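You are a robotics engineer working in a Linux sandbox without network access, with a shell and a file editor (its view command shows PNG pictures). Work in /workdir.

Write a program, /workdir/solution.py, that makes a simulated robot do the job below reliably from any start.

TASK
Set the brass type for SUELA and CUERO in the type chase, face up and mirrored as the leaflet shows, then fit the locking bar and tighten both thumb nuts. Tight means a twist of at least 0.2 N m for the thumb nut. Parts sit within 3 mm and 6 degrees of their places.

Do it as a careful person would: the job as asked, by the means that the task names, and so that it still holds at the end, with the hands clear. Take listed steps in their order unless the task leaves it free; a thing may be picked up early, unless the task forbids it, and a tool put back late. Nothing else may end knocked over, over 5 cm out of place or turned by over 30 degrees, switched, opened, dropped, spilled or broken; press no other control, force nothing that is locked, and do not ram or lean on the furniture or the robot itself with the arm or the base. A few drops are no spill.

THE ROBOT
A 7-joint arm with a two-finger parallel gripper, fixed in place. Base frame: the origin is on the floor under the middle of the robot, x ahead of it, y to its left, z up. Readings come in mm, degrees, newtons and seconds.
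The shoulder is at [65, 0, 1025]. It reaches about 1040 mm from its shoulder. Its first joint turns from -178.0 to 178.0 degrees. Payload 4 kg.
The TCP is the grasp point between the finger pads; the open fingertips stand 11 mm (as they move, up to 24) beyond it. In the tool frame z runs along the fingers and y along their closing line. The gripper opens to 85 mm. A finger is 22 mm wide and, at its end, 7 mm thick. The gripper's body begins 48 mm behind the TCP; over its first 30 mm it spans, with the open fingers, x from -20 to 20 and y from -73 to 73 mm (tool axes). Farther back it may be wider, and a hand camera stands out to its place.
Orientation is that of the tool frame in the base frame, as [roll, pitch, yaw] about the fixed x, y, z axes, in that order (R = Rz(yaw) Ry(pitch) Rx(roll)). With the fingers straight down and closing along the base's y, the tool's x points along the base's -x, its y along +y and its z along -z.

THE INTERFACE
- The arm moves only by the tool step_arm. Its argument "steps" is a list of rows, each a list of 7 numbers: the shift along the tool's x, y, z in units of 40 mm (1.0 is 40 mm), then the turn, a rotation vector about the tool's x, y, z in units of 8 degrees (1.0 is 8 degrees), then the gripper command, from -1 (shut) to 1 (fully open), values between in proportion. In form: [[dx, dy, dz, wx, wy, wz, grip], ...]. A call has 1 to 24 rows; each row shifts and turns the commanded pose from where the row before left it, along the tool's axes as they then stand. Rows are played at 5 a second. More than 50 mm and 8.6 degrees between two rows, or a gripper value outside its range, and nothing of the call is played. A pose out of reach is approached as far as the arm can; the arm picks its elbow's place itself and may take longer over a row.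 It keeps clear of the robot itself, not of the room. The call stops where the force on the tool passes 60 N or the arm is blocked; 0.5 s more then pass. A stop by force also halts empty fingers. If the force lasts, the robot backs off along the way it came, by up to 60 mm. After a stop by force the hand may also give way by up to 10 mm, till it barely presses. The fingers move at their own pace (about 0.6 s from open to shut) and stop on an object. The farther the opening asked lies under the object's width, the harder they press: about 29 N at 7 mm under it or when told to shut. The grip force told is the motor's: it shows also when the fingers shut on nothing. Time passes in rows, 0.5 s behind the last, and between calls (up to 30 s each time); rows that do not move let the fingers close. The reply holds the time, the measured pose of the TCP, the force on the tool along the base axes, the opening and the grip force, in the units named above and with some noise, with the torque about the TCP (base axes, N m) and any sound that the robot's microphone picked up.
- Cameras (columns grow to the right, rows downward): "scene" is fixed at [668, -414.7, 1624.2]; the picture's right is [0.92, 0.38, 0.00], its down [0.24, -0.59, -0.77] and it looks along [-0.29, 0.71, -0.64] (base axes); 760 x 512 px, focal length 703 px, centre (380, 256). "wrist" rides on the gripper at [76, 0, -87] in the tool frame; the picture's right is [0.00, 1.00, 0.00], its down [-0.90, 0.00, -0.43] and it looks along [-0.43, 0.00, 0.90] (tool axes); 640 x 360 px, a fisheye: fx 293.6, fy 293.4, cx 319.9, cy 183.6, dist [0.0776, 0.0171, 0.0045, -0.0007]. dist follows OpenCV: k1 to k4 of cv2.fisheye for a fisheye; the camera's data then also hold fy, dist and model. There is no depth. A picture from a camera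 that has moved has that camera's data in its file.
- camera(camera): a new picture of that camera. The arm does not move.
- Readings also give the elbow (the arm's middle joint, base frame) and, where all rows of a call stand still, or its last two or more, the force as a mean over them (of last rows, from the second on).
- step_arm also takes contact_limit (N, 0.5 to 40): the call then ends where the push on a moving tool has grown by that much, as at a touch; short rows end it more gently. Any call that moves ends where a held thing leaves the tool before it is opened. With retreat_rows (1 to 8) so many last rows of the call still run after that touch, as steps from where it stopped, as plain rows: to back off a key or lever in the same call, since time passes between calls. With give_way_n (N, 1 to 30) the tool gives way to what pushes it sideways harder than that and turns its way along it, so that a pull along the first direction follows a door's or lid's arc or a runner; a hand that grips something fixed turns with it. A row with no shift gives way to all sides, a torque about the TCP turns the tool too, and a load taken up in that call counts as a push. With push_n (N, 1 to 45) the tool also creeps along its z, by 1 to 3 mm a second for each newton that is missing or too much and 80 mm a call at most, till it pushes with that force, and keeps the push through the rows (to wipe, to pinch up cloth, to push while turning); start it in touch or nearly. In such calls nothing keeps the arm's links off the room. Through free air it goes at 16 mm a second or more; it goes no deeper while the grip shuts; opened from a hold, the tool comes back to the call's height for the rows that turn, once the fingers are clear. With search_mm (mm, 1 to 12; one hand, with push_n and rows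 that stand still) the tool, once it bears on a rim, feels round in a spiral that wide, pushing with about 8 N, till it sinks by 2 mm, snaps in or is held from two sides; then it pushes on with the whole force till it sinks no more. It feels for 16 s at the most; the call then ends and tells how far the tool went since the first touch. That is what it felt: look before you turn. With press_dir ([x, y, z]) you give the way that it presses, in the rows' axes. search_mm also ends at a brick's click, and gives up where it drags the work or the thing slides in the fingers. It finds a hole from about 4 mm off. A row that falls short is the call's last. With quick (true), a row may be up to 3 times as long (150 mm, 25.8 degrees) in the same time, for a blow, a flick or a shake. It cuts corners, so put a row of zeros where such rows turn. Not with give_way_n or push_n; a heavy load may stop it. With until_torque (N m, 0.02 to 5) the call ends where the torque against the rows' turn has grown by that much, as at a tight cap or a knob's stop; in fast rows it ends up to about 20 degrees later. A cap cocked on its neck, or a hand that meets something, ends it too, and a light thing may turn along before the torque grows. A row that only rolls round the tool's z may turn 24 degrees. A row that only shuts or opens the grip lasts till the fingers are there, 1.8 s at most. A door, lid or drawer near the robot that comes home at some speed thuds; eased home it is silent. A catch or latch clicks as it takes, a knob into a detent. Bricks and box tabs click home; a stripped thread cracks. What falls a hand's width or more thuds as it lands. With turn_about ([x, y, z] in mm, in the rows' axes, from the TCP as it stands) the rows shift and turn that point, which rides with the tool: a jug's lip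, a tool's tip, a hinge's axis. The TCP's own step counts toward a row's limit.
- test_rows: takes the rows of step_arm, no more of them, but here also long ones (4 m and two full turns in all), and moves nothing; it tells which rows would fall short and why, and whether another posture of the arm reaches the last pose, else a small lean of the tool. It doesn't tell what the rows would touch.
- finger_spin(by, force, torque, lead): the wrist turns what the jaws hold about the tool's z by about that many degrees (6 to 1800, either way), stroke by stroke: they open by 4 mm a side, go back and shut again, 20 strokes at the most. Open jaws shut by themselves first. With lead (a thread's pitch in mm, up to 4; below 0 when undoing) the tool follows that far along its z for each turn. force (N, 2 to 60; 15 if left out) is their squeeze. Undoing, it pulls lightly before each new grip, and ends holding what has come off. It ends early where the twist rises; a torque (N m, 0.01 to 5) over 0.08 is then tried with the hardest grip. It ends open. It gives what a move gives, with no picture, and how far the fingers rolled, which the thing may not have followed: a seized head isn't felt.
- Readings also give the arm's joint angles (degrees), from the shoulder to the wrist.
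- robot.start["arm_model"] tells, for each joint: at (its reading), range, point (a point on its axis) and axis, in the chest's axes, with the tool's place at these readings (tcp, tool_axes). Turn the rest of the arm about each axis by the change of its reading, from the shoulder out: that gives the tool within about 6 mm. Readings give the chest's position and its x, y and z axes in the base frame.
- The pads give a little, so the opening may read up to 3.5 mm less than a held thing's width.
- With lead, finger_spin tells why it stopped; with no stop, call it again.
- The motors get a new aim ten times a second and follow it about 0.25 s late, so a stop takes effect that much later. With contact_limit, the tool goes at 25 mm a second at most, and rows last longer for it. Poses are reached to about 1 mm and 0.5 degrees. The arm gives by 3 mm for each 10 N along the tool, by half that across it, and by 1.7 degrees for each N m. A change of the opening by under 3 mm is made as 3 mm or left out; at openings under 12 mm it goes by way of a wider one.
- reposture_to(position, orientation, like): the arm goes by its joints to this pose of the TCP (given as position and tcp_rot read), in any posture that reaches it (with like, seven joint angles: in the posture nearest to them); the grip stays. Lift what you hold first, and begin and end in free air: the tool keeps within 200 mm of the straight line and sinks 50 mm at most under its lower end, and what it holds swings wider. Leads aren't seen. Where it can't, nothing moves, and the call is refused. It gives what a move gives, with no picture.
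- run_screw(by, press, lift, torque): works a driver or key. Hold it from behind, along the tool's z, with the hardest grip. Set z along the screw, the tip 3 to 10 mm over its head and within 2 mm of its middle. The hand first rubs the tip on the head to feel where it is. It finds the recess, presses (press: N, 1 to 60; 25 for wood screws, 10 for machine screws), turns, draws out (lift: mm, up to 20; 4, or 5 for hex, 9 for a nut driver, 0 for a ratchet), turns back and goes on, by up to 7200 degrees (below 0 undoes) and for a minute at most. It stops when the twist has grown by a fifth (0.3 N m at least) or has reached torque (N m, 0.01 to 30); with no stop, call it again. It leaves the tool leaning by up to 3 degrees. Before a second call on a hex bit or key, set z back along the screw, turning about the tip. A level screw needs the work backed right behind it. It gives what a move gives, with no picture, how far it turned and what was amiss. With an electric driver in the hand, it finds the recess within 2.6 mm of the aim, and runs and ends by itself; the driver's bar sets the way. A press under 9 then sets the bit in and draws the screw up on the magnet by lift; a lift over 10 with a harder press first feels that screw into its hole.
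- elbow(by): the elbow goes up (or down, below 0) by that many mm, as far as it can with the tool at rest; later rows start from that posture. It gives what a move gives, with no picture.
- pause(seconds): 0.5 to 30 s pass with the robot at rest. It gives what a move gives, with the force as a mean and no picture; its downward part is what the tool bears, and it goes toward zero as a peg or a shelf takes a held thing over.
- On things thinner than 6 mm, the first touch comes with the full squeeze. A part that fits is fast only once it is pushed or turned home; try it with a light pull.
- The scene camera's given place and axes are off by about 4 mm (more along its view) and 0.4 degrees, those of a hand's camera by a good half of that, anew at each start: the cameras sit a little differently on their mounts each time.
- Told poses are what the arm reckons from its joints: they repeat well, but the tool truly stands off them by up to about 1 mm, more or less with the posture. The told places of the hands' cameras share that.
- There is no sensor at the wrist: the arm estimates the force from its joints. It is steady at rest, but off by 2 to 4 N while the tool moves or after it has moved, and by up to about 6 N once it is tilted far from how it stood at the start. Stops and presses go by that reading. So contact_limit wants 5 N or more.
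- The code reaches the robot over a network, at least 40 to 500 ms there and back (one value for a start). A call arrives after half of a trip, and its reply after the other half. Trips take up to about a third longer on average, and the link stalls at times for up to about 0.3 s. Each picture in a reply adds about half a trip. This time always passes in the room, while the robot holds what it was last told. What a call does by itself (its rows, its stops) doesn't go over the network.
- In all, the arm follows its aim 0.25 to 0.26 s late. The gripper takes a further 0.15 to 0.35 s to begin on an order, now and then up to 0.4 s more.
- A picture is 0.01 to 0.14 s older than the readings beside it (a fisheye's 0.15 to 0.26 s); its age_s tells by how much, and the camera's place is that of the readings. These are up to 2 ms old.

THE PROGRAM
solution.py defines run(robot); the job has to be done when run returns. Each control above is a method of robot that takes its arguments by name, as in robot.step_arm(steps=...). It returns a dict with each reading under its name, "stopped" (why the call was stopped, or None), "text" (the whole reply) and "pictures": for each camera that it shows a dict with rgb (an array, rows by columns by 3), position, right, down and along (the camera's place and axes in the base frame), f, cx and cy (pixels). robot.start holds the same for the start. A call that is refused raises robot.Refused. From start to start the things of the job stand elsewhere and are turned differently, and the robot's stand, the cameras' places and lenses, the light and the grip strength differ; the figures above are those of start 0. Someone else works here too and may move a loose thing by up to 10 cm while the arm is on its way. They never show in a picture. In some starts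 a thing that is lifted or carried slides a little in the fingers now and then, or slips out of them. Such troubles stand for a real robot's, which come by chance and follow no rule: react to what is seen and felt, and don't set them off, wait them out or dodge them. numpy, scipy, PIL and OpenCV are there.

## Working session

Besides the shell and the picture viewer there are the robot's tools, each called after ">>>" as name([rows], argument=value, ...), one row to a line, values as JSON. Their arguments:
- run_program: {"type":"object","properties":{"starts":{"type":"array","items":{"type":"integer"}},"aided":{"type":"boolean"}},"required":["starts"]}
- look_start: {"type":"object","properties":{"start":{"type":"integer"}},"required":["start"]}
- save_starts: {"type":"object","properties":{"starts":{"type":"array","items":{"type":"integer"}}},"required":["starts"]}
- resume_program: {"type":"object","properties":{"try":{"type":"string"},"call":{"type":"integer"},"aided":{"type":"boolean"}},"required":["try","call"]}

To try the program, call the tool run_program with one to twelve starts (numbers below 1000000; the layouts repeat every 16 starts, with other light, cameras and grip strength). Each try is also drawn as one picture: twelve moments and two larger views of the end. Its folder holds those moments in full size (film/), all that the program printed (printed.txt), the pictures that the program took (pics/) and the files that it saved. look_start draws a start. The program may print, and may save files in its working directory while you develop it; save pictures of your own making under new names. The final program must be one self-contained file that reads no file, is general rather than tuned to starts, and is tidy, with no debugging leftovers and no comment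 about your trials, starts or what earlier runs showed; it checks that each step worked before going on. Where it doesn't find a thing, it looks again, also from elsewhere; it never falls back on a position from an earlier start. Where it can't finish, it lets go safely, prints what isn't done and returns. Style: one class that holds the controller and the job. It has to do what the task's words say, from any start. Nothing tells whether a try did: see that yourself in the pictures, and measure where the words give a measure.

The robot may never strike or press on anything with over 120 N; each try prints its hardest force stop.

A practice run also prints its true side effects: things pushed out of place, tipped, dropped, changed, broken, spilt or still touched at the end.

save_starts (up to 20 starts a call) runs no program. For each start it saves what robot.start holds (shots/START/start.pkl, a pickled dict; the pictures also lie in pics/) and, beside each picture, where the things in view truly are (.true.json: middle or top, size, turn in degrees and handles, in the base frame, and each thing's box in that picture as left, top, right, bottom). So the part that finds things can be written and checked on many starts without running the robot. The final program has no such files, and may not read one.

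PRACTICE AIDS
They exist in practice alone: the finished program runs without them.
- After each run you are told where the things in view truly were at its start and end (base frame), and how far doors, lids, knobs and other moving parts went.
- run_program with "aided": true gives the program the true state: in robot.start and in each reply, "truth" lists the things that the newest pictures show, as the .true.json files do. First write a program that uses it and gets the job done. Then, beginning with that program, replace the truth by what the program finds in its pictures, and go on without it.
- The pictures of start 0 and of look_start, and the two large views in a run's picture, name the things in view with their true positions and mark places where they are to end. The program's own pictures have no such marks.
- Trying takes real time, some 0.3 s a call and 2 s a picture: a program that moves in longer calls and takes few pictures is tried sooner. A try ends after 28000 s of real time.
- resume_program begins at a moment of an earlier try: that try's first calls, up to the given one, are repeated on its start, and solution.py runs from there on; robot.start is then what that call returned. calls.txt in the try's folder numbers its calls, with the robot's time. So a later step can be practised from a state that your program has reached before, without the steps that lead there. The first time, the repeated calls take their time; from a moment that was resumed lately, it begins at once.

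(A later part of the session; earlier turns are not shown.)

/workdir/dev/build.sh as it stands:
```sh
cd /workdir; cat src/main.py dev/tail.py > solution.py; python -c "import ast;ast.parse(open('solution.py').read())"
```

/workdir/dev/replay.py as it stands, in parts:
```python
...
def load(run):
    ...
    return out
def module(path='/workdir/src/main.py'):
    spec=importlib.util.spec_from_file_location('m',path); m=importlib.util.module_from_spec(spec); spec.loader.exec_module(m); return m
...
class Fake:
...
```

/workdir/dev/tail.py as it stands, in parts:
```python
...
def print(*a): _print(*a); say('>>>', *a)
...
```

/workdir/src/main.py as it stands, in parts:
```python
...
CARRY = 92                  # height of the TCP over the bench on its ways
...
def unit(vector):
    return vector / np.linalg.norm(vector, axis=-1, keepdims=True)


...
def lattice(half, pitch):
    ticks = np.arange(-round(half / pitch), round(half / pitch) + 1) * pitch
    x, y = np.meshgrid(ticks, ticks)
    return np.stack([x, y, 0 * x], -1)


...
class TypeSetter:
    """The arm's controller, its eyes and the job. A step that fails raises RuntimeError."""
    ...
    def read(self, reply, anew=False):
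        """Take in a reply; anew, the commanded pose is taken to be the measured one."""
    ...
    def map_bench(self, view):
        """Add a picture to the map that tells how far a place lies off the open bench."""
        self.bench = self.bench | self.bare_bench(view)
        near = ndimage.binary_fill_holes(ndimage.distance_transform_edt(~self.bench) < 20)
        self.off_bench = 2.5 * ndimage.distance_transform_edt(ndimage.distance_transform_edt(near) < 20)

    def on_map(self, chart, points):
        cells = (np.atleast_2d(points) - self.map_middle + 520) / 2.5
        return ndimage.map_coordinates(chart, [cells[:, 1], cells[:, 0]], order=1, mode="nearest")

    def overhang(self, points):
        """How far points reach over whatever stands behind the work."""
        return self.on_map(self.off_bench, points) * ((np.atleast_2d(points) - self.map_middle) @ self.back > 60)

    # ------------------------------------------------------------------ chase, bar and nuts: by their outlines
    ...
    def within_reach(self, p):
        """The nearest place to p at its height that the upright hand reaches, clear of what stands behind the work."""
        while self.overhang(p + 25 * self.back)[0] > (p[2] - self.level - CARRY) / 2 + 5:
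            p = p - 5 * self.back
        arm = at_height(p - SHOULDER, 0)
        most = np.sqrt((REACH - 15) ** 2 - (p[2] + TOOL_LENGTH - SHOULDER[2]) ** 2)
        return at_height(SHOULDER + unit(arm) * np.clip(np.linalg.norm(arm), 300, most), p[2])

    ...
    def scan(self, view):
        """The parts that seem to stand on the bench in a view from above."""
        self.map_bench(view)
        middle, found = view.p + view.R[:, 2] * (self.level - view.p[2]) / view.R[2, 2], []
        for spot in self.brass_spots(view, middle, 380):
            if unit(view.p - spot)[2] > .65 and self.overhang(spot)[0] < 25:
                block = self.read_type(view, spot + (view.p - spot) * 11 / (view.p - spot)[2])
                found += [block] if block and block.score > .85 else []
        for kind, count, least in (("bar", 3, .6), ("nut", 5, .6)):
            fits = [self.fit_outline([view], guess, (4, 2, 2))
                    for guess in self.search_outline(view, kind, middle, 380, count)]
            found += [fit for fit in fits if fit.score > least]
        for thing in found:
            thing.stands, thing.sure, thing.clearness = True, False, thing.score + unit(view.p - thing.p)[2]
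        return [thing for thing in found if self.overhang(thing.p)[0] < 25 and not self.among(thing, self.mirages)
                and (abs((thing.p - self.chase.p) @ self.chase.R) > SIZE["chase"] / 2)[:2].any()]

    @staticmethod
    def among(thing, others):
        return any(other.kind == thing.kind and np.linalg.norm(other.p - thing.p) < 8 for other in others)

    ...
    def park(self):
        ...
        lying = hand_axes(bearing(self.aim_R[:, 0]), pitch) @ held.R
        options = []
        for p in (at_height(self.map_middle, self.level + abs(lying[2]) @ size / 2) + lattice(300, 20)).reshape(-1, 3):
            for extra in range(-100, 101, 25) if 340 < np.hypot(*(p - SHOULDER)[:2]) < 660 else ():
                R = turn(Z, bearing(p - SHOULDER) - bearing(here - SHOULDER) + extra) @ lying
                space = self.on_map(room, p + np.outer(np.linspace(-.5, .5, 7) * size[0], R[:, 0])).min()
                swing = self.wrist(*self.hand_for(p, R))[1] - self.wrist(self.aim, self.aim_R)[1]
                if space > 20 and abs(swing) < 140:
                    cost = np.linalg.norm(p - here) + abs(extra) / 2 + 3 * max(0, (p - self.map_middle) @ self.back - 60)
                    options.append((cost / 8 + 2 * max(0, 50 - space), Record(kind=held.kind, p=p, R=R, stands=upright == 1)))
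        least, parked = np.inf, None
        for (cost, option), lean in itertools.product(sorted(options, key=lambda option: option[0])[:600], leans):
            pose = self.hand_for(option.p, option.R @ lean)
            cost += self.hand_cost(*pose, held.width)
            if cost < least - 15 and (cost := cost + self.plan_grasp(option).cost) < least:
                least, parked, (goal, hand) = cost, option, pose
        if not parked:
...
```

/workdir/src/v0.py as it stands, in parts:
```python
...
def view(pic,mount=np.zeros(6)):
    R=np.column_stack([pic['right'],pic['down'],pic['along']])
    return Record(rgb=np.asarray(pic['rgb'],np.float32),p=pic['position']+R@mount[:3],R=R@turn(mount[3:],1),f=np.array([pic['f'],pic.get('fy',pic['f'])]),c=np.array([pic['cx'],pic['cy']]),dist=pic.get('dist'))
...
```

View /tmp/v.png

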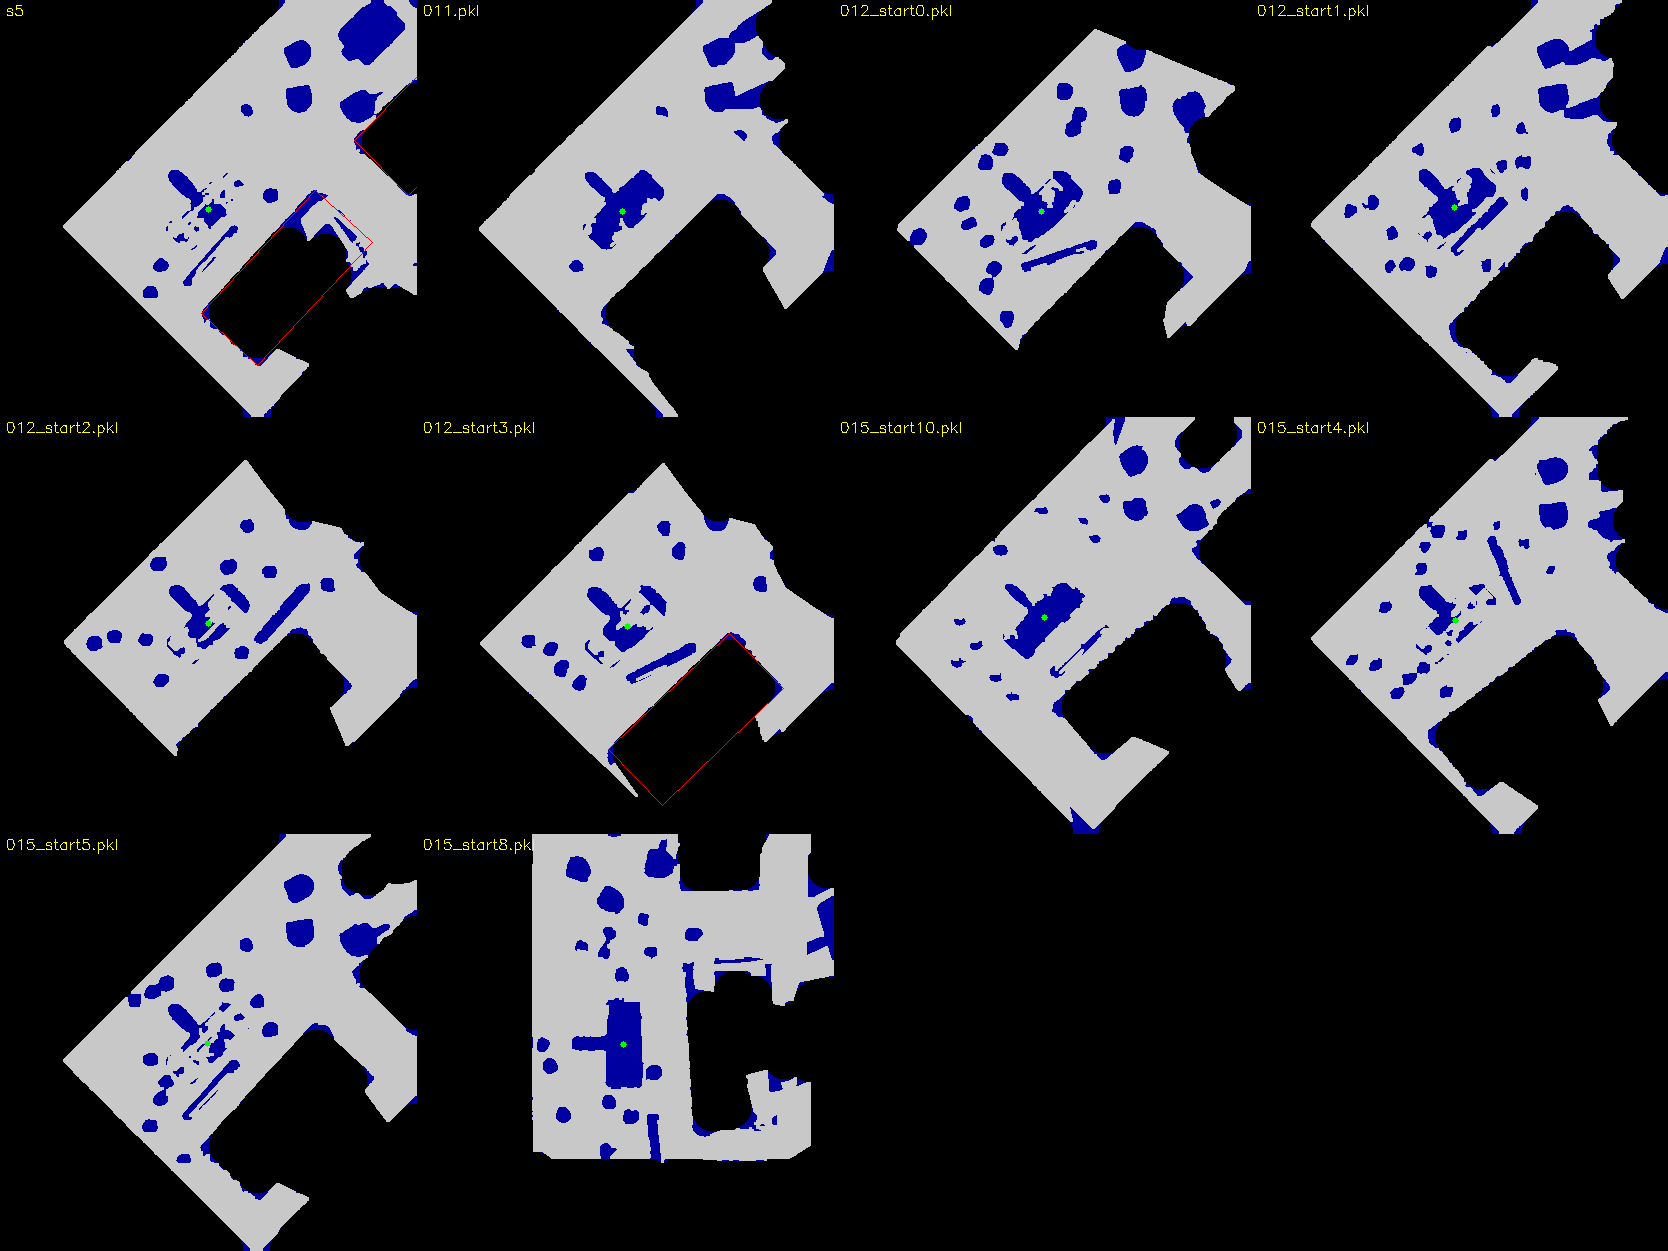

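```bash
cd /workdir; python - <<'E'
s=open('src/main.py').read()
def rep(a,b):
    global s
    assert s.count(a)==1,(s.count(a),a)
    s=s.replace(a,b)
rep('''        self.off_bench = 2.5 * ndimage.distance_transform_edt(ndimage.distance_transform_edt(near) < 20)
''','''        self.off_bench = 2.5 * ndimage.distance_transform_edt(ndimage.distance_transform_edt(near) < 20)
        cells = lattice(520, 2.5)
        behind, aside = cells @ self.back, cells @ np.cross(self.back, Z)
        self.depth = behind[(self.off_bench > 0) & (behind > 60) & (abs(aside) < 160)].min(initial=400)
''')
rep('''        return self.on_map(self.off_bench, points) * ((np.atleast_2d(points) - self.map_middle) @ self.back > 60)
''','''        return (points - self.map_middle) @ self.back - self.depth
''')
rep('''        while self.overhang(p + 25 * self.back)[0] > (p[2] - self.level - CARRY) / 2 + 5:
            p = p - 5 * self.back
''','''        p = p - max(0, self.overhang(p) + 25 - (p[2] - self.level - CARRY) / 2) * self.back
''')
rep("unit(view.p - spot)[2] > .65 and self.overhang(spot)[0] < 25:","unit(view.p - spot)[2] > .65 and self.on_map(self.off_bench, spot)[0] < 25:")
rep('''        return [thing for thing in found if self.overhang(thing.p)[0] < 25 and not self.among(thing, self.mirages)
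''','''        return [thing for thing in found
                if self.on_map(self.off_bench, thing.p)[0] < 25 and not self.among(thing, self.mirages)
''')
rep("3 * max(0, (p - self.map_middle) @ self.back - 60)","3 * max(0, self.overhang(p) + 100)")
open('src/main.py','w').write(s)
E
grep -n "overhang" src/main.py
cat > /tmp/b.py <<'E'
import sys,time,glob; sys.path.insert(0,'/workdir/dev')
from replay import *
m=module()
for f in sorted(glob.glob('/tmp/sv_*'))[:11]:
    c0,state,out=pickle.load(open(f,'rb')); T=m.TypeSetter(Fake(c0)); T.__dict__.update(state); v=out[0][0][0]; v.rgb=np.float32(v.rgb); T.map_bench(v)
    print(f,T.depth,[round((np.array(t['centre'])-T.map_middle)@T.back-96.5) for t in out[0][1] if 'leaflet' in t['name']], max(round((np.array(t['centre'])-T.map_middle)@T.back) for t in out[0][1] if 'letter' in t['name'] or 'nut' in t['name'] or 'bar' in t['name']))
E
python /tmp/b.py; sh dev/build.sh; grep -n "" runs/020_start5/calls.txt | sed -n 472,478p
```

```text
305:    def overhang(self, points):
677:        p = p - max(0, self.overhang(p) + 25 - (p[2] - self.level - CARRY) / 2) * self.back
875:        return (abs(twist - self.wrist(self.aim, self.aim_R)[1]) / 100 + 3 * max(0, self.overhang(sides).max() - 25)
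1014:                    cost = np.linalg.norm(p - here) + abs(extra) / 2 + 3 * max(0, self.overhang(p) + 100)
/tmp/sv_011.pkl 136.19198064870258 [142] 114
/tmp/sv_012_start0.pkl 186.76110207506298 [195] 130
/tmp/sv_012_start1.pkl 177.89913026526236 [182] 144
/tmp/sv_012_start2.pkl 155.48987531970542 [158] 135
/tmp/sv_012_start3.pkl 188.79741692181676 [196] 168
/tmp/sv_015_start10.pkl 160.53521131810314 [166] 109
/tmp/sv_015_start4.pkl 145.03906477756044 [151] 89
/tmp/sv_015_start5.pkl 153.75946704132693 [167] 162
/tmp/sv_015_start8.pkl 154.9336989847087 [160] 167
472:472 953.0 s step_arm
473:473 954.4 s step_arm
474:474 956.3 s step_arm
475:475 958.1 s step_arm
476:476 959.5 s pause
477:477 959.8 s camera
478:478 962.9 s step_arm
```

>>> run_program(starts=[5,8,12,13], aided=true)

```text
start 5: the program ran to its end; ended at 1277 s after 484 calls; force stops 0; side effects: none; picture: runs/021_start5/film.png
truly, at the start (base frame, mm): letter s type middle [583.0, 325.0, 752.0], turned 142.0 degrees; letter u type middle [254.0, 537.0, 752.0], turned 143.0 degrees; letter e type middle [481.0, 339.0, 752.0], turned -33.0 degrees; letter l type middle [298.0, 727.0, 752.0], turned 66.0 degrees; letter a type middle [374.0, 260.0, 752.0], turned -28.0 degrees; letter c type middle [216.0, 483.0, 752.0], turned -87.0 degrees; letter u type middle [220.0, 316.0, 752.0], turned -118.0 degrees; letter e type middle [176.0, 336.0, 752.0], turned 7.0 degrees; letter r type middle [406.0, 297.0, 752.0], turned -77.0 degrees; letter o type middle [255.0, 293.0, 752.0], turned 123.0 degrees; locking bar middle [364.0, 559.0, 744.0], turned 132.0 degrees; thumb nut middle [214.0, 649.0, 747.0], turned -92.0 degrees; thumb nut middle [513.0, 408.0, 747.0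], turned -120.0 degrees; letter t type middle [453.0, 198.0, 752.0], turned -35.0 degrees; heel lift middle [584.0, 170.0, 744.0], turned -10.0 degrees; heel lift middle [582.0, 56.0, 744.0], turned -115.0 degrees
truly, at the end (base frame, mm): letter s type middle [393.0, 432.0, 764.0], turned -45.0 degrees; letter u type middle [382.0, 443.0, 764.0], turned -45.0 degrees; letter e type middle [371.0, 454.0, 764.0], turned -45.0 degrees; letter l type middle [361.0, 464.0, 764.0], turned -45.0 degrees; letter a type middle [350.0, 476.0, 764.0], turned -45.0 degrees; letter c type middle [367.0, 405.0, 764.0], turned -45.0 degrees; letter u type middle [355.0, 416.0, 764.0], turned -45.0 degrees; letter e type middle [344.0, 427.0, 764.0], turned -45.0 degrees; letter r type middle [334.0, 438.0, 764.0], turned -45.0 degrees; letter o type middle [321.0, 451.0, 764.0], turned -45.0 degrees; locking bar middle [357.0, 442.0, 763.0], turned 135.0 degrees; thumb nut middle [413.0, 385.0, 775.0], turned -134.0 degrees; thumb nut middle [300.0, 498.0, 775.0], turned -137.0 degrees; type chase middle [327.0, 412.0, 760.0], turned -45.0 degrees; letter m type middle [240.0, 580.0, 752.0], turned -51.0 degrees; leaflet middle [554.0, 614.0, 873.0], turned -47.0 degrees
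Trouble: the fingers missed E
The job is done.

start 8: the program ran to its end; ended at 1987 s after 911 calls; force stops 0; side effects: none; picture: runs/021_start8/film.png
truly, at the start (base frame, mm): letter s type middle [660.0, 6.0, 752.0], turned -166.0 degrees; letter u type middle [432.0, 365.0, 752.0], turned 64.0 degrees; letter e type middle [565.0, 85.0, 752.0], turned -157.0 degrees; letter l type middle [414.0, 312.0, 752.0], turned 35.0 degrees; letter a type middle [608.0, 141.0, 752.0], turned 151.0 degrees; letter c type middle [577.0, 455.0, 752.0], turned -12.0 degrees; letter u type middle [678.0, 84.0, 752.0], turned 88.0 degrees; letter e type middle [567.0, 575.0, 752.0], turned -176.0 degrees; letter r type middle [576.0, 37.0, 752.0], turned 67.0 degrees; letter o type middle [464.0, 485.0, 752.0], turned 135.0 degrees; locking bar middle [696.0, 581.0, 744.0], turned 84.0 degrees; thumb nut middle [688.0, 382.0, 747.0], turned -75.0 degrees; thumb nut middle [785.0, 40.0, 747.0], turned 106.0 degrees; letter t type middle [510.0, 70.0, 752.0], turned -80.0 degrees; heel lift middle [501.0, -122.0, 744.0], turned -160.0 degrees; heel lift middle [583.0, -43.0, 744.0], turned -55.0 degrees
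truly, at the end (base frame, mm): letter s type middle [634.0, 277.0, 764.0], turned -90.0 degrees; letter u type middle [596.0, 293.0, 764.0], turned -90.0 degrees; letter e type middle [634.0, 309.0, 764.0], turned -90.0 degrees; letter l type middle [634.0, 323.0, 764.0], turned -90.0 degrees; letter a type middle [634.0, 341.0, 764.0], turned -90.0 degrees; letter c type middle [596.0, 277.0, 764.0], turned -90.0 degrees; letter u type middle [634.0, 293.0, 764.0], turned -90.0 degrees; letter e type middle [596.0, 309.0, 764.0], turned -90.0 degrees; letter r type middle [596.0, 324.0, 764.0], turned -90.0 degrees; letter o type middle [596.0, 341.0, 764.0], turned -90.0 degrees; locking bar middle [615.0, 311.0, 763.0], turned 90.0 degrees; thumb nut middle [615.0, 390.0, 775.0], turned -139.0 degrees; thumb nut middle [615.0, 230.0, 775.0], turned 112.0 degrees; type chase middle [572.0, 310.0, 760.0], turned -90.0 degrees; letter m type middle [630.0, 490.0, 752.0], turned -96.0 degrees; leaflet middle [874.0, 312.0, 873.0], turned -93.0 degrees
Trouble: not found: bar
Trouble: R slipped out of the fingers
The job is done.

start 12: the program ran to its end; ended at 1592 s after 729 calls; force stops 0; side effects: none; picture: runs/021_start12/film.png
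truly, at the start (base frame, mm): letter s type middle [442.0, 310.0, 752.0], turned -123.0 degrees; letter u type middle [293.0, 567.0, 752.0], turned -52.0 degrees; letter e type middle [363.0, 264.0, 752.0], turned -75.0 degrees; letter l type middle [324.0, 650.0, 752.0], turned -22.0 degrees; letter a type middle [244.0, 530.0, 752.0], turned -173.0 degrees; letter c type middle [163.0, 477.0, 752.0], turned -63.0 degrees; letter u type middle [502.0, 392.0, 752.0], turned -179.0 degrees; letter e type middle [178.0, 600.0, 752.0], turned 41.0 degrees; letter r type middle [709.0, 325.0, 752.0], turned -48.0 degrees; letter o type middle [130.0, 553.0, 752.0], turned -110.0 degrees; locking bar middle [536.0, 448.0, 744.0], turned -46.0 degrees; thumb nut middle [286.0, 705.0, 747.0], turned -102.0 degrees; thumb nut middle [647.0, 356.0, 747.0], turned -111.0 degrees; type chase middle [362.0, 447.0, 760.0], turned -45.0 degrees; letter m type middle [276.0, 615.0, 752.0], turned -51.0 degrees; letter t type middle [488.0, 233.0, 752.0], turned -35.0 degrees
truly, at the end (base frame, mm): letter s type middle [446.0, 470.0, 764.0], turned 147.0 degrees; letter u type middle [432.0, 479.0, 764.0], turned -33.0 degrees; letter e type middle [419.0, 488.0, 764.0], turned -33.0 degrees; letter l type middle [408.0, 495.0, 764.0], turned -33.0 degrees; letter a type middle [394.0, 504.0, 764.0], turned -33.0 degrees; letter c type middle [426.0, 438.0, 764.0], turned -33.0 degrees; letter u type middle [412.0, 447.0, 764.0], turned -33.0 degrees; letter e type middle [398.0, 455.0, 764.0], turned -33.0 degrees; letter r type middle [386.0, 464.0, 764.0], turned -33.0 degrees; letter o type middle [372.0, 473.0, 764.0], turned 147.0 degrees; locking bar middle [411.0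, 471.0, 763.0], turned -33.0 degrees; thumb nut middle [286.0, 705.0, 747.0], turned -102.0 degrees; thumb nut middle [477.0, 428.0, 775.0], turned -96.0 degrees; type chase middle [387.0, 435.0, 760.0], turned -33.0 degrees; leaflet middle [539.0, 665.0, 873.0], turned -45.0 degrees; letter t type middle [488.0, 233.0, 752.0], turned -35.0 degrees
Trouble: S slipped out of the fingers
Trouble: the nut is not on its stud
Trouble: the fingers missed nut
Trouble: the fingers missed nut
Trouble: the fingers missed nut
Trouble: the fingers missed nut
Trouble: the fingers missed nut
Trouble: nut slipped out of the fingers
Not done: the first thumb nut, the second thumb nut

start 13: the program ran to its end; ended at 2944 s after 907 calls; force stops 0; side effects: none; picture: runs/021_start13/film.png
truly, at the start (base frame, mm): letter s type middle [594.0, 80.0, 752.0], turned 156.0 degrees; letter u type middle [523.0, 368.0, 752.0], turned 39.0 degrees; letter e type middle [481.0, 141.0, 752.0], turned -156.0 degrees; letter l type middle [309.0, 376.0, 752.0], turned 157.0 degrees; letter a type middle [368.0, 105.0, 752.0], turned -103.0 degrees; letter c type middle [201.0, 266.0, 752.0], turned 64.0 degrees; letter u type middle [552.0, 136.0, 752.0], turned -6.0 degrees; letter e type middle [394.0, 489.0, 752.0], turned -128.0 degrees; letter r type middle [637.0, 193.0, 752.0], turned -106.0 degrees; letter o type middle [307.0, 170.0, 752.0], turned 7.0 degrees; locking bar middle [435.0, 399.0, 744.0], turned -46.0 degrees; thumb nut middle [287.0, 484.0, 747.0], turned -122.0 degrees; thumb nut middle [593.0, 284.0, 747.0], turned -156.0 degrees; type chase middle [398.0, 270.0, 760.0], turned -45.0 degrees; letter m type middle [311.0, 438.0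, 752.0], turned -51.0 degrees; leaflet middle [590.0, 544.0, 873.0], turned -45.0 degrees
truly, at the end (base frame, mm): letter s type middle [465.0, 291.0, 764.0], turned 135.0 degrees; letter u type middle [427.0, 276.0, 764.0], turned -46.0 degrees; letter e type middle [443.0, 313.0, 764.0], turned -45.0 degrees; letter l type middle [434.0, 323.0, 764.0], turned -45.0 degrees; letter a type middle [422.0, 335.0, 764.0], turned -45.0 degrees; letter c type middle [439.0, 264.0, 764.0], turned -46.0 degrees; letter u type middle [454.0, 302.0, 764.0], turned -45.0 degrees; letter e type middle [416.0, 286.0, 764.0], turned -46.0 degrees; letter r type middle [406.0, 297.0, 764.0], turned -45.0 degrees; letter o type middle [393.0, 310.0, 764.0], turned 135.0 degrees; locking bar middle [429.0, 301.0, 763.0], turned -45.0 degrees; thumb nut middle [485.0, 244.0, 775.0], turned -175.0 degrees; thumb nut middle [373.0, 358.0, 775.0], turned -180.0 degrees; type chase middle [398.0, 271.0, 760.0], turned -46.0 degrees; letter m type middle [311.0, 438.0, 752.0], turned -51.0 degrees; leaflet middle [590.0, 544.0, 873.0], turned -45.0 degrees
Trouble: S slipped out of the fingers
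Trouble: L slipped out of the fingers
Trouble: the fingers missed L
Trouble: L slipped out of the fingers
Trouble: U is not where it was seen
Trouble: the nut does not get tight
The job is done.
```

```bash
cd /workdir; cat > dev/lg.sh <<'E'
#!/bin/sh
grep -v -E "hover|check_chase|lower|set_letter|seated . True|recognise|take held.*final True|review_rows True" /workdir/runs/$1/log.txt | cut -c1-${2:-250}
E
chmod +x dev/lg.sh; dev/lg.sh 021_start12 330; echo; dev/lg.sh 021_start13 330
```

```text
34 t45 calibrate chase[392.11 477.17 749.2 ] y-44.9 s0.92 level 739.7 mount [ 1.12  2.56 -5.08 -0.26  0.05 -0.21]
49 t77 survey nut1.95 U1.95 A1.93 M1.93 U1.91 E1.91 L1.89 S1.89 O1.89 R1.88 T1.88 nut1.88 C1.84 bar1.84 E1.82 missing []
   !61 reposture_to [443.7, 313.4, 831.9] 0.0 stopped: the held thing left the tool; the commanded pose is now the measured one
>>> Trouble: S slipped out of the fingers
79 t136 survey nut1.96 U1.95 M1.93 A1.93 E1.92 U1.91 nut1.90 L1.89 T1.88 O1.88 R1.88 C1.84 S1.82 E1.82 bar1.80 missing []
94 t161 examine L[469.56 315.69 749.79] y-71.8 s85.61 (err [ 145.6 -334.3   -2.2] -50) stands False z [0.95 0.31 0.  ]
100 t177 take held [-0.59  0.   23.93] final False lean [-0.54 -0.18 -0.82] open 14.8 F 25.8 J [ 36.  75.  14.  36. -20. 104.  -9.]
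108 t196 park L[209.28 620.27 751.2 ] y-58.0 (err [-114.7  -29.7   -0.8] -36) z [ 0. -0.  1.] lean [ 0.69  0.43 -0.58] J [ 108.   52.   12.  100.   84.   41. -143.]
125 t226 examine S[210.95 620.46 750.95] y121.9 (err [-0.   0.5 -1.1] 180) stands True z [0. 0. 1.]
334 t573 take held [ 0.33 -0.   21.96] final False lean [ 0.35  0.32 -0.88] open 15.7 F 25.8 J [17. 57. -9. 77. -8. 20. 29.]
342 t586 park R[569.28 320.27 751.2 ] y-42.0 (err [-0.7  0.3 -0.8] 0) z [-0.  0.  1.] lean [ 0.31  0.35 -0.88] J [ 17.  40. -14. 104.  -7.  11.  28.]
415 t702 press_on 0.00
421 t711 press_on 0.00
   !449 finger_spin [448.7, 421.0, 796.7] 38.0 fingers rolled: 820.0 | strokes: 6
   !452 finger_spin [448.8, 420.7, 795.9] 38.3 fingers rolled: 900.0 | strokes: 6
   !455 finger_spin [448.7, 420.7, 797.3] 38.3 fingers rolled: 667.0 | strokes: 8
   !458 finger_spin [448.4, 420.6, 798.2] 38.9 fingers rolled: 381.0 | strokes: 7
   !461 finger_spin [450.2, 421.9, 801.5] 0.0 fingers rolled: 0.0 | strokes: 0 | stopped: the grip shut on nothing
>>> Trouble: the nut is not on its stud
483 t1087 survey M1.93 T1.81 nut1.80 missing ['nut']
483 t1087 suspects nut[347.08 370.07 743.18] y70.1 s64.36 (err [-128.9  -55.9  -31.8] 165) nut[374.11 408.58 748.89] y-88.0 s52.46 (err [-101.9  -17.4  -26.1] 7) nut[474.86 426.44 773.76] y110.4 s28.08 (err [-1.1  0.4 -1.2] -155)
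500 t1121 examine nut[344.1  372.18 747.16] y-124.7 s72.32 (err [-131.9  -53.8  -27.8] -30) stands False z [ 0.83 -0.55 -0.04]
>>> Trouble: the fingers missed nut
528 t1180 survey M1.93 nut1.83 T1.82 missing ['nut']
528 t1180 suspects nut[347.34 370.74 743.49] y48.9 s63.78 (err [-128.7  -55.3  -31.5] 144) nut[374.01 408.59 748.91] y-88.3 s53.64 (err [-102.   -17.4  -26.1] 7) nut[384.03 404.07 760.33] y62.5 s41.82 (err [-92.  -21.9 -14.7] 157) nut[270.74 613.14 733.55] y-78.8 s27.16 (err [-205.3  187.1  -41.5] 16)
545 t1214 examine nut[343.91 372.03 747.5 ] y-124.1 s72.54 (err [-132.1  -54.   -27.5] -29) stands False z [ 0.83 -0.55 -0.02]
>>> Trouble: the fingers missed nut
573 t1273 survey M1.93 nut1.83 T1.81 missing ['nut']
573 t1273 suspects nut[348.07 373.1  743.17] y69.6 s63.33 (err [-128.9  -54.9  -31.8] 165) nut[375.54 411.74 748.52] y-90.6 s53.40 (err [-101.5  -16.3  -26.5] 4) nut[477.7  424.57 782.26] y147.1 s28.29 (err [ 0.7 -3.4  7.3] -118) nut[270.22 613.59 731.64] y-74.9 s25.02 (err [-206.8  185.6  -43.4] 20)
590 t1307 examine nut[344.74 375.06 746.67] y-121.8 s72.50 (err [-132.3  -52.9  -28.3] -27) stands False z [ 0.85 -0.53 -0.01]
>>> Trouble: the fingers missed nut
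618 t1365 survey M1.93 nut1.89 T1.81 missing ['nut']
618 t1365 suspects nut[348.51 373.99 743.59] y69.4 s64.58 (err [-128.5  -54.   -31.4] 164) nut[375.63 412.18 748.76] y-130.6 s54.25 (err [-101.4  -15.8  -26.2] -36) nut[268.6  618.08 725.23] y142.2 s27.21 (err [-208.4  190.1  -49.8] -123) nut[745.35 695.46 749.73] y-154.2 s21.09 (err [268.4 267.5 -25.3] -59)
635 t1397 examine nut[345.05 375.72 747.14] y56.4 s71.48 (err [-131.9  -52.3  -27.9] 151) stands False z [ 0.83 -0.56 -0.01]
>>> Trouble: the fingers missed nut
663 t1455 survey M1.93 nut1.92 T1.81 missing ['nut']
663 t1455 suspects nut[348.58 374.14 743.7 ] y62.0 s64.00 (err [-128.4  -53.9  -31.3] 157) nut[375.63 411.87 748.5 ] y62.4 s55.10 (err [-101.4  -16.1  -26.5] 157) nut[480.27 429.61 781.9 ] y62.4 s29.01 (err [3.3 1.6 6.9] 157) nut[278.75 701.17 730.82] y175.5 s28.33 (err [-198.3  273.2  -44.2] -89)
680 t1489 examine nut[345.04 375.97 747.5 ] y-123.2 s73.09 (err [-132.   -52.   -27.5] -28) stands False z [ 0.83 -0.56 -0.02]
>>> Trouble: the fingers missed nut
706 t1540 survey nut1.91 M1.90 T1.83 nut1.67 nut1.28 missing []
721 t1572 examine nut[477.77 428.02 782.28] y-135.7 s42.81 (err [0.8 0.  7.3] -41) stands False z [-0.16  0.12 -0.98]
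727 t1589 take held [-0.14  0.   25.02] final False lean [ 0.39 -0.42 -0.82] open 24.4 F 26.0 J [68. 62. 10. 60. 25. 72. 62.]
   !728 step_arm [468.1, 439.2, 831.9] 0.0 stopped in row 2: the held thing left the tool; the commanded pose is now the measured one
>>> Trouble: nut slipped out of the fingers
>>> Not done: the first thumb nut, the second thumb nut

28 t38 calibrate chase[428.31 300.78 749.5 ] y-45.0 s0.87 level 740.0 mount [-1.61  0.84 -4.72 -0.11 -0.13 -0.12]
43 t70 survey S1.93 M1.92 U1.92 E1.92 L1.91 R1.88 E1.88 T1.88 U1.85 nut1.82 A1.82 O1.81 C1.79 bar1.77 nut1.60 missing []
   !54 step_arm [455.5, 301.4, 831.3] 0.0 stopped in row 11: the held thing left the tool; the commanded pose is now the measured one
>>> Trouble: S slipped out of the fingers
74 t131 survey E1.92 M1.92 U1.92 L1.91 E1.89 R1.89 T1.88 nut1.85 U1.85 O1.81 A1.81 C1.79 bar1.77 nut1.63 missing ['S']
74 t131 suspects C[474.35 257.64 769.52] y-178.3 s30.52 (err [273.4  -8.4  17.5] 118) C[188.03 488.2  749.03] y135.5 s18.85 (err [-13.  222.2  -3. ] 71) C[267.95 566.88 750.95] y134.1 s18.78 (err [ 66.9 300.9  -1.1] 70) C[292.35 592.01 750.23] y131.5 s18.24 (err [ 91.4 326.   -1.8] 67)
91 t164 examine L[474.84 256.98 769.87] y87.8 s83.22 (err [ 165.8 -119.    17.9] -69) stands False z [-1.   -0.01 -0.  ]
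97 t184 take held [-6.35  0.   28.43] final False lean [ 0.82  0.02 -0.57] open 23.0 F 25.8 J [  38.   59.  -30.  135.  122.   82. -176.]
   !98 step_arm [454.7, 255.7, 832.9] 0.0 stopped in row 3: the held thing left the tool; the commanded pose is now the measured one
>>> Trouble: L slipped out of the fingers
118 t223 survey M1.92 U1.92 E1.91 L1.91 E1.89 R1.89 T1.88 U1.85 A1.81 O1.81 nut1.79 C1.79 bar1.79 nut1.61 missing ['S']
118 t223 suspects C[466.   264.55 771.74] y-143.1 s31.41 (err [265.   -1.5  19.7] 153) C[455.99 274.4  754.29] y40.8 s26.33 (err [255.    8.4   2.3] -23) C[160.99 463.64 745.61] y134.9 s18.88 (err [-40.  197.6  -6.4] 71) C[282.04 581.38 750.06] y-45.7 s18.34 (err [ 81.  315.4  -1.9] -110)
135 t256 examine L[466.06 263.66 769.38] y83.2 s82.89 (err [ 157.1 -112.3   17.4] -74) stands False z [-0.81 -0.58  0.02]
>>> Trouble: the fingers missed L
159 t300 survey L1.95 U1.93 nut1.92 E1.91 U1.90 R1.90 M1.89 E1.89 T1.88 C1.82 O1.81 A1.79 bar1.78 nut1.60 missing ['S']
159 t300 suspects C[467.92 263.19 769.53] y37.0 s53.83 (err [266.9  -2.8  17.5] -27) C[645.38 -66.3  750.73] y112.7 s20.29 (err [ 444.4 -332.3   -1.3] 49) C[762.08  59.25 767.29] y153.4 s17.76 (err [ 561.1 -206.7   15.3] 89) C[812.72  48.43 753.9 ] y170.5 s17.50 (err [ 611.7 -217.6    1.9] 107)
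174 t334 examine L[467.07 264.41 769.74] y-129.9 s83.07 (err [ 158.1 -111.6   17.7] 73) stands False z [-0.82 -0.56  0.04]
178 t343 take held [ 0.15 -0.   22.08] final False lean [-0.03 -0.02 -1.  ] open 15.2 F 25.9 J [ 37.  43.   7.  95.  -6.  45. -83.]
186 t357 park L[291.46 290.89 746.5 ] y-77.0 (err [-17.5 -85.1  -5.5] 126) z [ 0.22 -0.97  0.  ] lean [-0.01 -0.   -1.  ] J [ 43.  28. -11. 117.   8.  36. -46.]
205 t384 examine L[291.15 291.14 750.29] y-74.5 s82.39 (err [-17.9 -84.9  -1.7] 129) stands False z [ 0.96  0.27 -0.02]
211 t398 take held [-0.12 -0.   23.91] final False lean [-0.55 -0.15 -0.82] open 15.2 F 26.3 J [ 46.  55.  11.  87. -22.  74.  -9.]
   !216 step_arm [172.2, 367.8, 803.8] 0.0 stopped in row 4: the held thing left the tool; the commanded pose is now the measured one
>>> Trouble: L slipped out of the fingers
237 t452 survey M1.92 E1.92 U1.92 L1.91 R1.90 E1.89 T1.88 S1.86 U1.84 A1.81 O1.81 bar1.78 C1.78 nut1.77 nut1.73 missing []
256 t485 examine None
256 t485 suspects C[189.38 373.98 753.68] y-68.4 s57.68 (err [-11.6 108.    1.7] -132) C[155.97 454.32 750.29] y136.3 s19.41 (err [-45.  188.3  -1.7] 72) C[267.62 565.98 750.71] y-47.1 s18.45 (err [ 66.6 300.   -1.3] -111)
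275 t514 examine None
292 t539 examine None
307 t561 examine None
346 t650 survey T1.95 O1.94 M1.94 S1.94 R1.94 A1.94 U1.93 E1.93 E1.92 U1.92 L1.91 C1.89 bar1.82 nut1.82 nut1.80 missing []
365 t681 examine S[148.77 332.5  751.4 ] y103.4 (err [ 0.8  0.5 -0.6] 179) stands True z [0. 0. 1.]
>>> Trouble: U is not where it was seen
548 t986 survey M1.93 E1.89 R1.88 T1.88 nut1.82 O1.81 bar1.78 nut1.73 missing ['U']
548 t986 suspects C[524.16 369.8  752.68] y36.0 s43.23 (err [ 86.2 105.8 -11.3] 81) C[272.61 571.91 750.45] y-46.2 s19.04 (err [-165.4  307.9  -13.6] -1) C[256.39 556.05 750.35] y-44.5 s18.66 (err [-181.6  292.   -13.6] 0) C[219.5  518.34 750.38] y-45.1 s18.15 (err [-218.5  254.3  -13.6] -0)
565 t1018 examine U[523.9  368.21 751.87] y39.4 (err [ 0.9  0.2 -0.1] 0) stands True z [0. 0. 1.]
580 t1051 survey Uinf M1.93 R1.91 E1.89 T1.88 nut1.87 O1.82 bar1.78 nut1.73 missing []
715 t1265 press_on -0.10
720 t1272 press_on 0.10
   !748 finger_spin [485.3, 243.9, 796.2] 37.8 fingers rolled: 850.0 | strokes: 6
   !751 finger_spin [484.6, 243.6, 797.2] 38.2 fingers rolled: 720.0 | strokes: 5
   !754 finger_spin [484.8, 244.3, 798.0] 38.2 fingers rolled: 694.0 | strokes: 6
   !757 finger_spin [484.8, 243.8, 798.5] 38.2 fingers rolled: 699.0 | strokes: 8
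   !760 finger_spin [484.6, 243.8, 798.7] 38.2 fingers rolled: 90.0 | strokes: 4 | stopped: the twist at the wrist rose to the torque asked for
   !763 finger_spin [484.9, 243.6, 799.5] 38.6 fingers rolled: 484.0 | strokes: 10
   !766 finger_spin [484.4, 243.7, 798.2] 38.2 fingers rolled: 265.0 | strokes: 4 | stopped: the twist at the wrist rose to the torque asked for
   !769 finger_spin [484.9, 242.9, 799.8] 38.2 fingers rolled: 389.0 | strokes: 9
   !772 finger_spin [484.4, 244.2, 798.2] 38.2 fingers rolled: 477.0 | strokes: 8
   !775 finger_spin [484.9, 243.5, 799.0] 38.6 fingers rolled: 153.0 | strokes: 5 | stopped: the twist at the wrist rose to the torque asked for
   !778 finger_spin [485.2, 244.0, 799.7] 38.6 fingers rolled: 229.0 | strokes: 7 | stopped: the twist at the wrist rose to the torque asked for
786 t1973 press_on 0.00
   !816 finger_spin [372.4, 357.7, 797.7] 38.2 fingers rolled: 830.0 | strokes: 6
   !819 finger_spin [372.0, 357.4, 797.1] 38.2 fingers rolled: 900.0 | strokes: 6
   !822 finger_spin [372.6, 357.4, 798.2] 38.6 fingers rolled: 444.0 | strokes: 5 | stopped: the twist at the wrist rose to the torque asked for
   !825 finger_spin [372.7, 357.6, 798.6] 38.2 fingers rolled: 398.0 | strokes: 9
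   !828 finger_spin [373.3, 358.4, 798.7] 38.6 fingers rolled: 761.0 | strokes: 6
   !831 finger_spin [373.3, 357.5, 798.7] 38.6 fingers rolled: 530.0 | strokes: 7
   !834 finger_spin [373.2, 357.5, 798.0] 38.2 fingers rolled: 720.0 | strokes: 5
   !837 finger_spin [372.6, 358.0, 799.7] 38.2 fingers rolled: 659.0 | strokes: 6
   !840 finger_spin [372.7, 357.4, 798.6] 38.6 fingers rolled: 29.0 | strokes: 2 | stopped: the twist at the wrist rose to the torque asked for
   !843 finger_spin [372.9, 357.9, 798.9] 38.2 fingers rolled: 365.0 | strokes: 10
   !846 finger_spin [372.0, 357.7, 798.9] 38.6 fingers rolled: 29.0 | strokes: 2 | stopped: the twist at the wrist rose to the torque asked for
   !849 finger_spin [372.5, 357.7, 798.9] 38.2 fingers rolled: 599.0 | strokes: 9
>>> Trouble: the nut does not get tight
868 t2779 survey M1.92 T1.88 nut1.47 missing []
885 t2808 examine None
   !894 finger_spin [373.0, 357.9, 798.4] 38.2 fingers rolled: 302.0 | strokes: 4 | stopped: the twist at the wrist rose to the torque asked for
   !897 finger_spin [372.8, 357.4, 798.3] 38.6 fingers rolled: 457.0 | strokes: 10 | stopped: the twist at the wrist rose to the torque asked for
905 t2943 press_on 0.00
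>>> The job is done.
```

```bash
cd /workdir; dev/lg.sh 021_start8 300 | head -50; grep -B4 -A3 "missed E" runs/021_start5/log.txt | cut -c1-200
```

```text
28 t51 calibrate chase[615.09 309.55 748.9 ] y-90.0 s0.91 level 739.4 mount [ 3.97  1.11 -2.94 -0.52  0.01  0.06]
43 t80 survey A1.96 C1.95 E1.93 O1.92 M1.91 R1.89 T1.88 nut1.88 S1.88 U1.80 L1.80 U1.79 nut1.61 missing ['E', 'bar']
84 t168 survey A1.96 U1.96 C1.95 S1.95 L1.94 E1.93 O1.92 M1.91 U1.91 T1.90 R1.89 nut1.88 E1.79 nut1.73 nut1.15 missing ['bar']
84 t168 suspects bar[581.89 316.9  739.13] y5.0 s116.63 (err [-114.1 -264.1   -4.9] -79) bar[493.55 311.3  738.7 ] y3.5 s115.28 (err [-202.5 -269.7   -5.3] -80) bar[885.51 553.65 767.6 ] y11.3 s50.40 (err [189.5 -27.3  23.6] -73) bar[797.17 422.45 751.04] y88.9 s47.58 (err [ 101.2 -158.5    7. ] 5)
103 t221 examine None
118 t244 examine None
133 t269 examine None
148 t291 examine None
>>> Trouble: not found: bar
172 t333 survey A1.95 U1.92 R1.92 E1.92 O1.90 C1.90 T1.89 M1.85 L1.85 E1.79 bar1.66 nut1.65 nut1.62 bar1.27 missing ['S', 'U']
211 t418 survey M1.96 C1.96 A1.95 O1.95 U1.94 L1.93 U1.93 R1.92 E1.92 S1.89 T1.89 E1.88 nut1.82 nut1.77 bar1.66 bar1.27 missing []
399 t736 take held [ 1.46  0.   21.21] final False lean [ 0.34  0.02 -0.94] open 20.0 F 37.4 J [ 62.  70.  24.  41.  -8.  57. -49.]
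407 t750 park E[497.67 383.73 750.9 ] y176.7 (err [ 0.7 -0.3 -1.1] -0) z [0. 0. 1.] lean [ 0.34 -0.02 -0.94] J [ 67.  43.  27.  93.  -4.  34. -48.]
   !443 reposture_to [575.0, 32.8, 831.6] 0.0 stopped: the held thing left the tool; the commanded pose is now the measured one
>>> Trouble: R slipped out of the fingers
463 t845 survey O1.92 M1.91 T1.88 nut1.82 S1.70 nut1.67 missing ['R', 'bar']
480 t875 examine L[557.92  58.51 749.74] y27.8 s85.49 (err [ -76.1 -264.5  -14.3] 118) stands False z [-0.47  0.88  0.01]
486 t894 take held [ 0.12  0.   24.71] final False lean [ 0.27 -0.51 -0.82] open 15.6 F 37.6 J [ 33.  49.   7. 102.  49.  41.  48.]
494 t909 park L[637.67  63.73 750.9 ] y2.8 (err [   3.7 -259.3  -13.1] 93) z [-0.  0.  1.] lean [-0.03  0.81 -0.58] J [-37.  72. -43.  64. -11.  70. 112.]
511 t934 examine R[637.65  63.24 751.29] y2.2 (err [-0.3 -0.8 -0.7] 0) stands True z [0. 0. 1.]
511 t934 suspects bar[576.35 310.47 738.63] y3.1 s165.35 (err [-119.6 -270.5   -5.4] -81) bar[714.13 -84.32 739.35] y23.5 s101.46 (err [  18.1 -665.3   -4.6] -60) bar[629.52 -89.83 738.4 ] y173.0 s100.18 (err [ -66.5 -670.8   -5.6] 89) bar[508.79  43.47 769.2 ] y171.5 s92.59 (err [-187.2 -537.5   25
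526 t967 examine None
541 t993 examine None
556 t1014 examine None
571 t1037 examine None
620 t1138 survey Rinf M1.96 O1.95 T1.88 nut1.85 nut1.74 missing ['bar']
620 t1138 suspects bar[581.76 308.75 739.02] y-0.2 s147.10 (err [-114.2 -272.3   -5. ] -84) bar[485.84 309.54 738.32] y0.2 s135.30 (err [-210.2 -271.5   -5.7] -84) bar[695.48 581.14 742.9 ] y83.6 s98.10 (err [-0.5  0.1 -1.1] -0) bar[772.79 201.51 747.33] y-87.9 s71.79 (err [  76.8 -379.5    3.3] -17
635 t1183 examine None
650 t1205 examine None
665 t1225 examine bar[695.85 581.34 743.9 ] y83.8 s409.71 (err [-0.1  0.3 -0.1] -0) stands True z [0. 0. 1.]
704 t1311 survey Rinf barinf M1.96 O1.95 T1.88 nut1.85 nut1.77 missing []
775 t1425 take held [-3.09 -0.   27.92] final False lean [ 0.07  0.69 -0.72] open 16.1 F 37.5 J [ 27.  80. -12.  33. -34.  48.  77.]
783 t1439 park bar[517.67 463.73 743.9 ] y62.4 (err [-1.3 -2.3 -0.1] 0) z [-0.  0.  1.] lean [ 0.32  0.61 -0.72] J [  7.  54. -46. 108. -44. -16.  83.]
811 t1483 press_on 0.00
816 t1492 press_on 0.00
   !844 finger_spin [615.0, 229.6, 795.0] 38.0 fingers rolled: 980.0 | strokes: 6
   !847 finger_spin [615.3, 229.7, 796.3] 38.5 fingers rolled: 890.0 | strokes: 6
   !850 finger_spin [614.7, 230.1, 797.1] 38.5 fingers rolled: 296.0 | strokes: 4 | stopped: the twist at the wrist rose to the torque asked for
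   !853 finger_spin [614.8, 229.9, 798.4] 38.5 fingers rolled: 2.0 | strokes: 2 | stopped: the twist at the wrist rose to the torque asked for
861 t1730 press_on 0.00
   !893 finger_spin [614.7, 389.6, 796.4] 38.5 fingers rolled: 770.0 | strokes: 5
   !896 finger_spin [615.1, 389.9, 796.5] 38.7 fingers rolled: 890.0 | strokes: 6
   !899 finger_spin [615.2, 389.8, 796.9] 39.3 fingers rolled: 502.0 | strokes: 5 | stopped: the twist at the wrist rose to the torque asked for
   !902 finger_spin [615.4, 389.3, 798.0] 38.5 fingers rolled: 2.0 | strokes: 2 | stopped: the twist at the wrist rose to the torque asked for
910 t1986 press_on -0.10
>>> The job is done.
237 t444 check_chase True chase[356.54 441.87 749.4 ] y-44.9 s0.94
237 t444 seated U True packed 17.4 [ 17.38 -19.18  14.  ] yaw -0.5 s0.91
237 t444 set_letter ===== U [ 17.38 -19.    14.  ]
242 t452 recognise E[176.64 335.53 751.4 ] y6.9 s0.89 (err [ 0.6 -0.5 -0.6] -0)
>>> Trouble: the fingers missed E
268 t508 survey nut1.93 nut1.92 M1.88 T1.87 E1.86 R1.86 O1.77 bar1.76 missing []
285 t544 examine E[210.85 404.9  751.84] y4.7 (err [-0.2 -0.1 -0.2] 1) stands True z [0. 0. 1.]
289 t555 check_chase True chase[357.05 441.74 749.4 ] y-44.9 s0.94
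```

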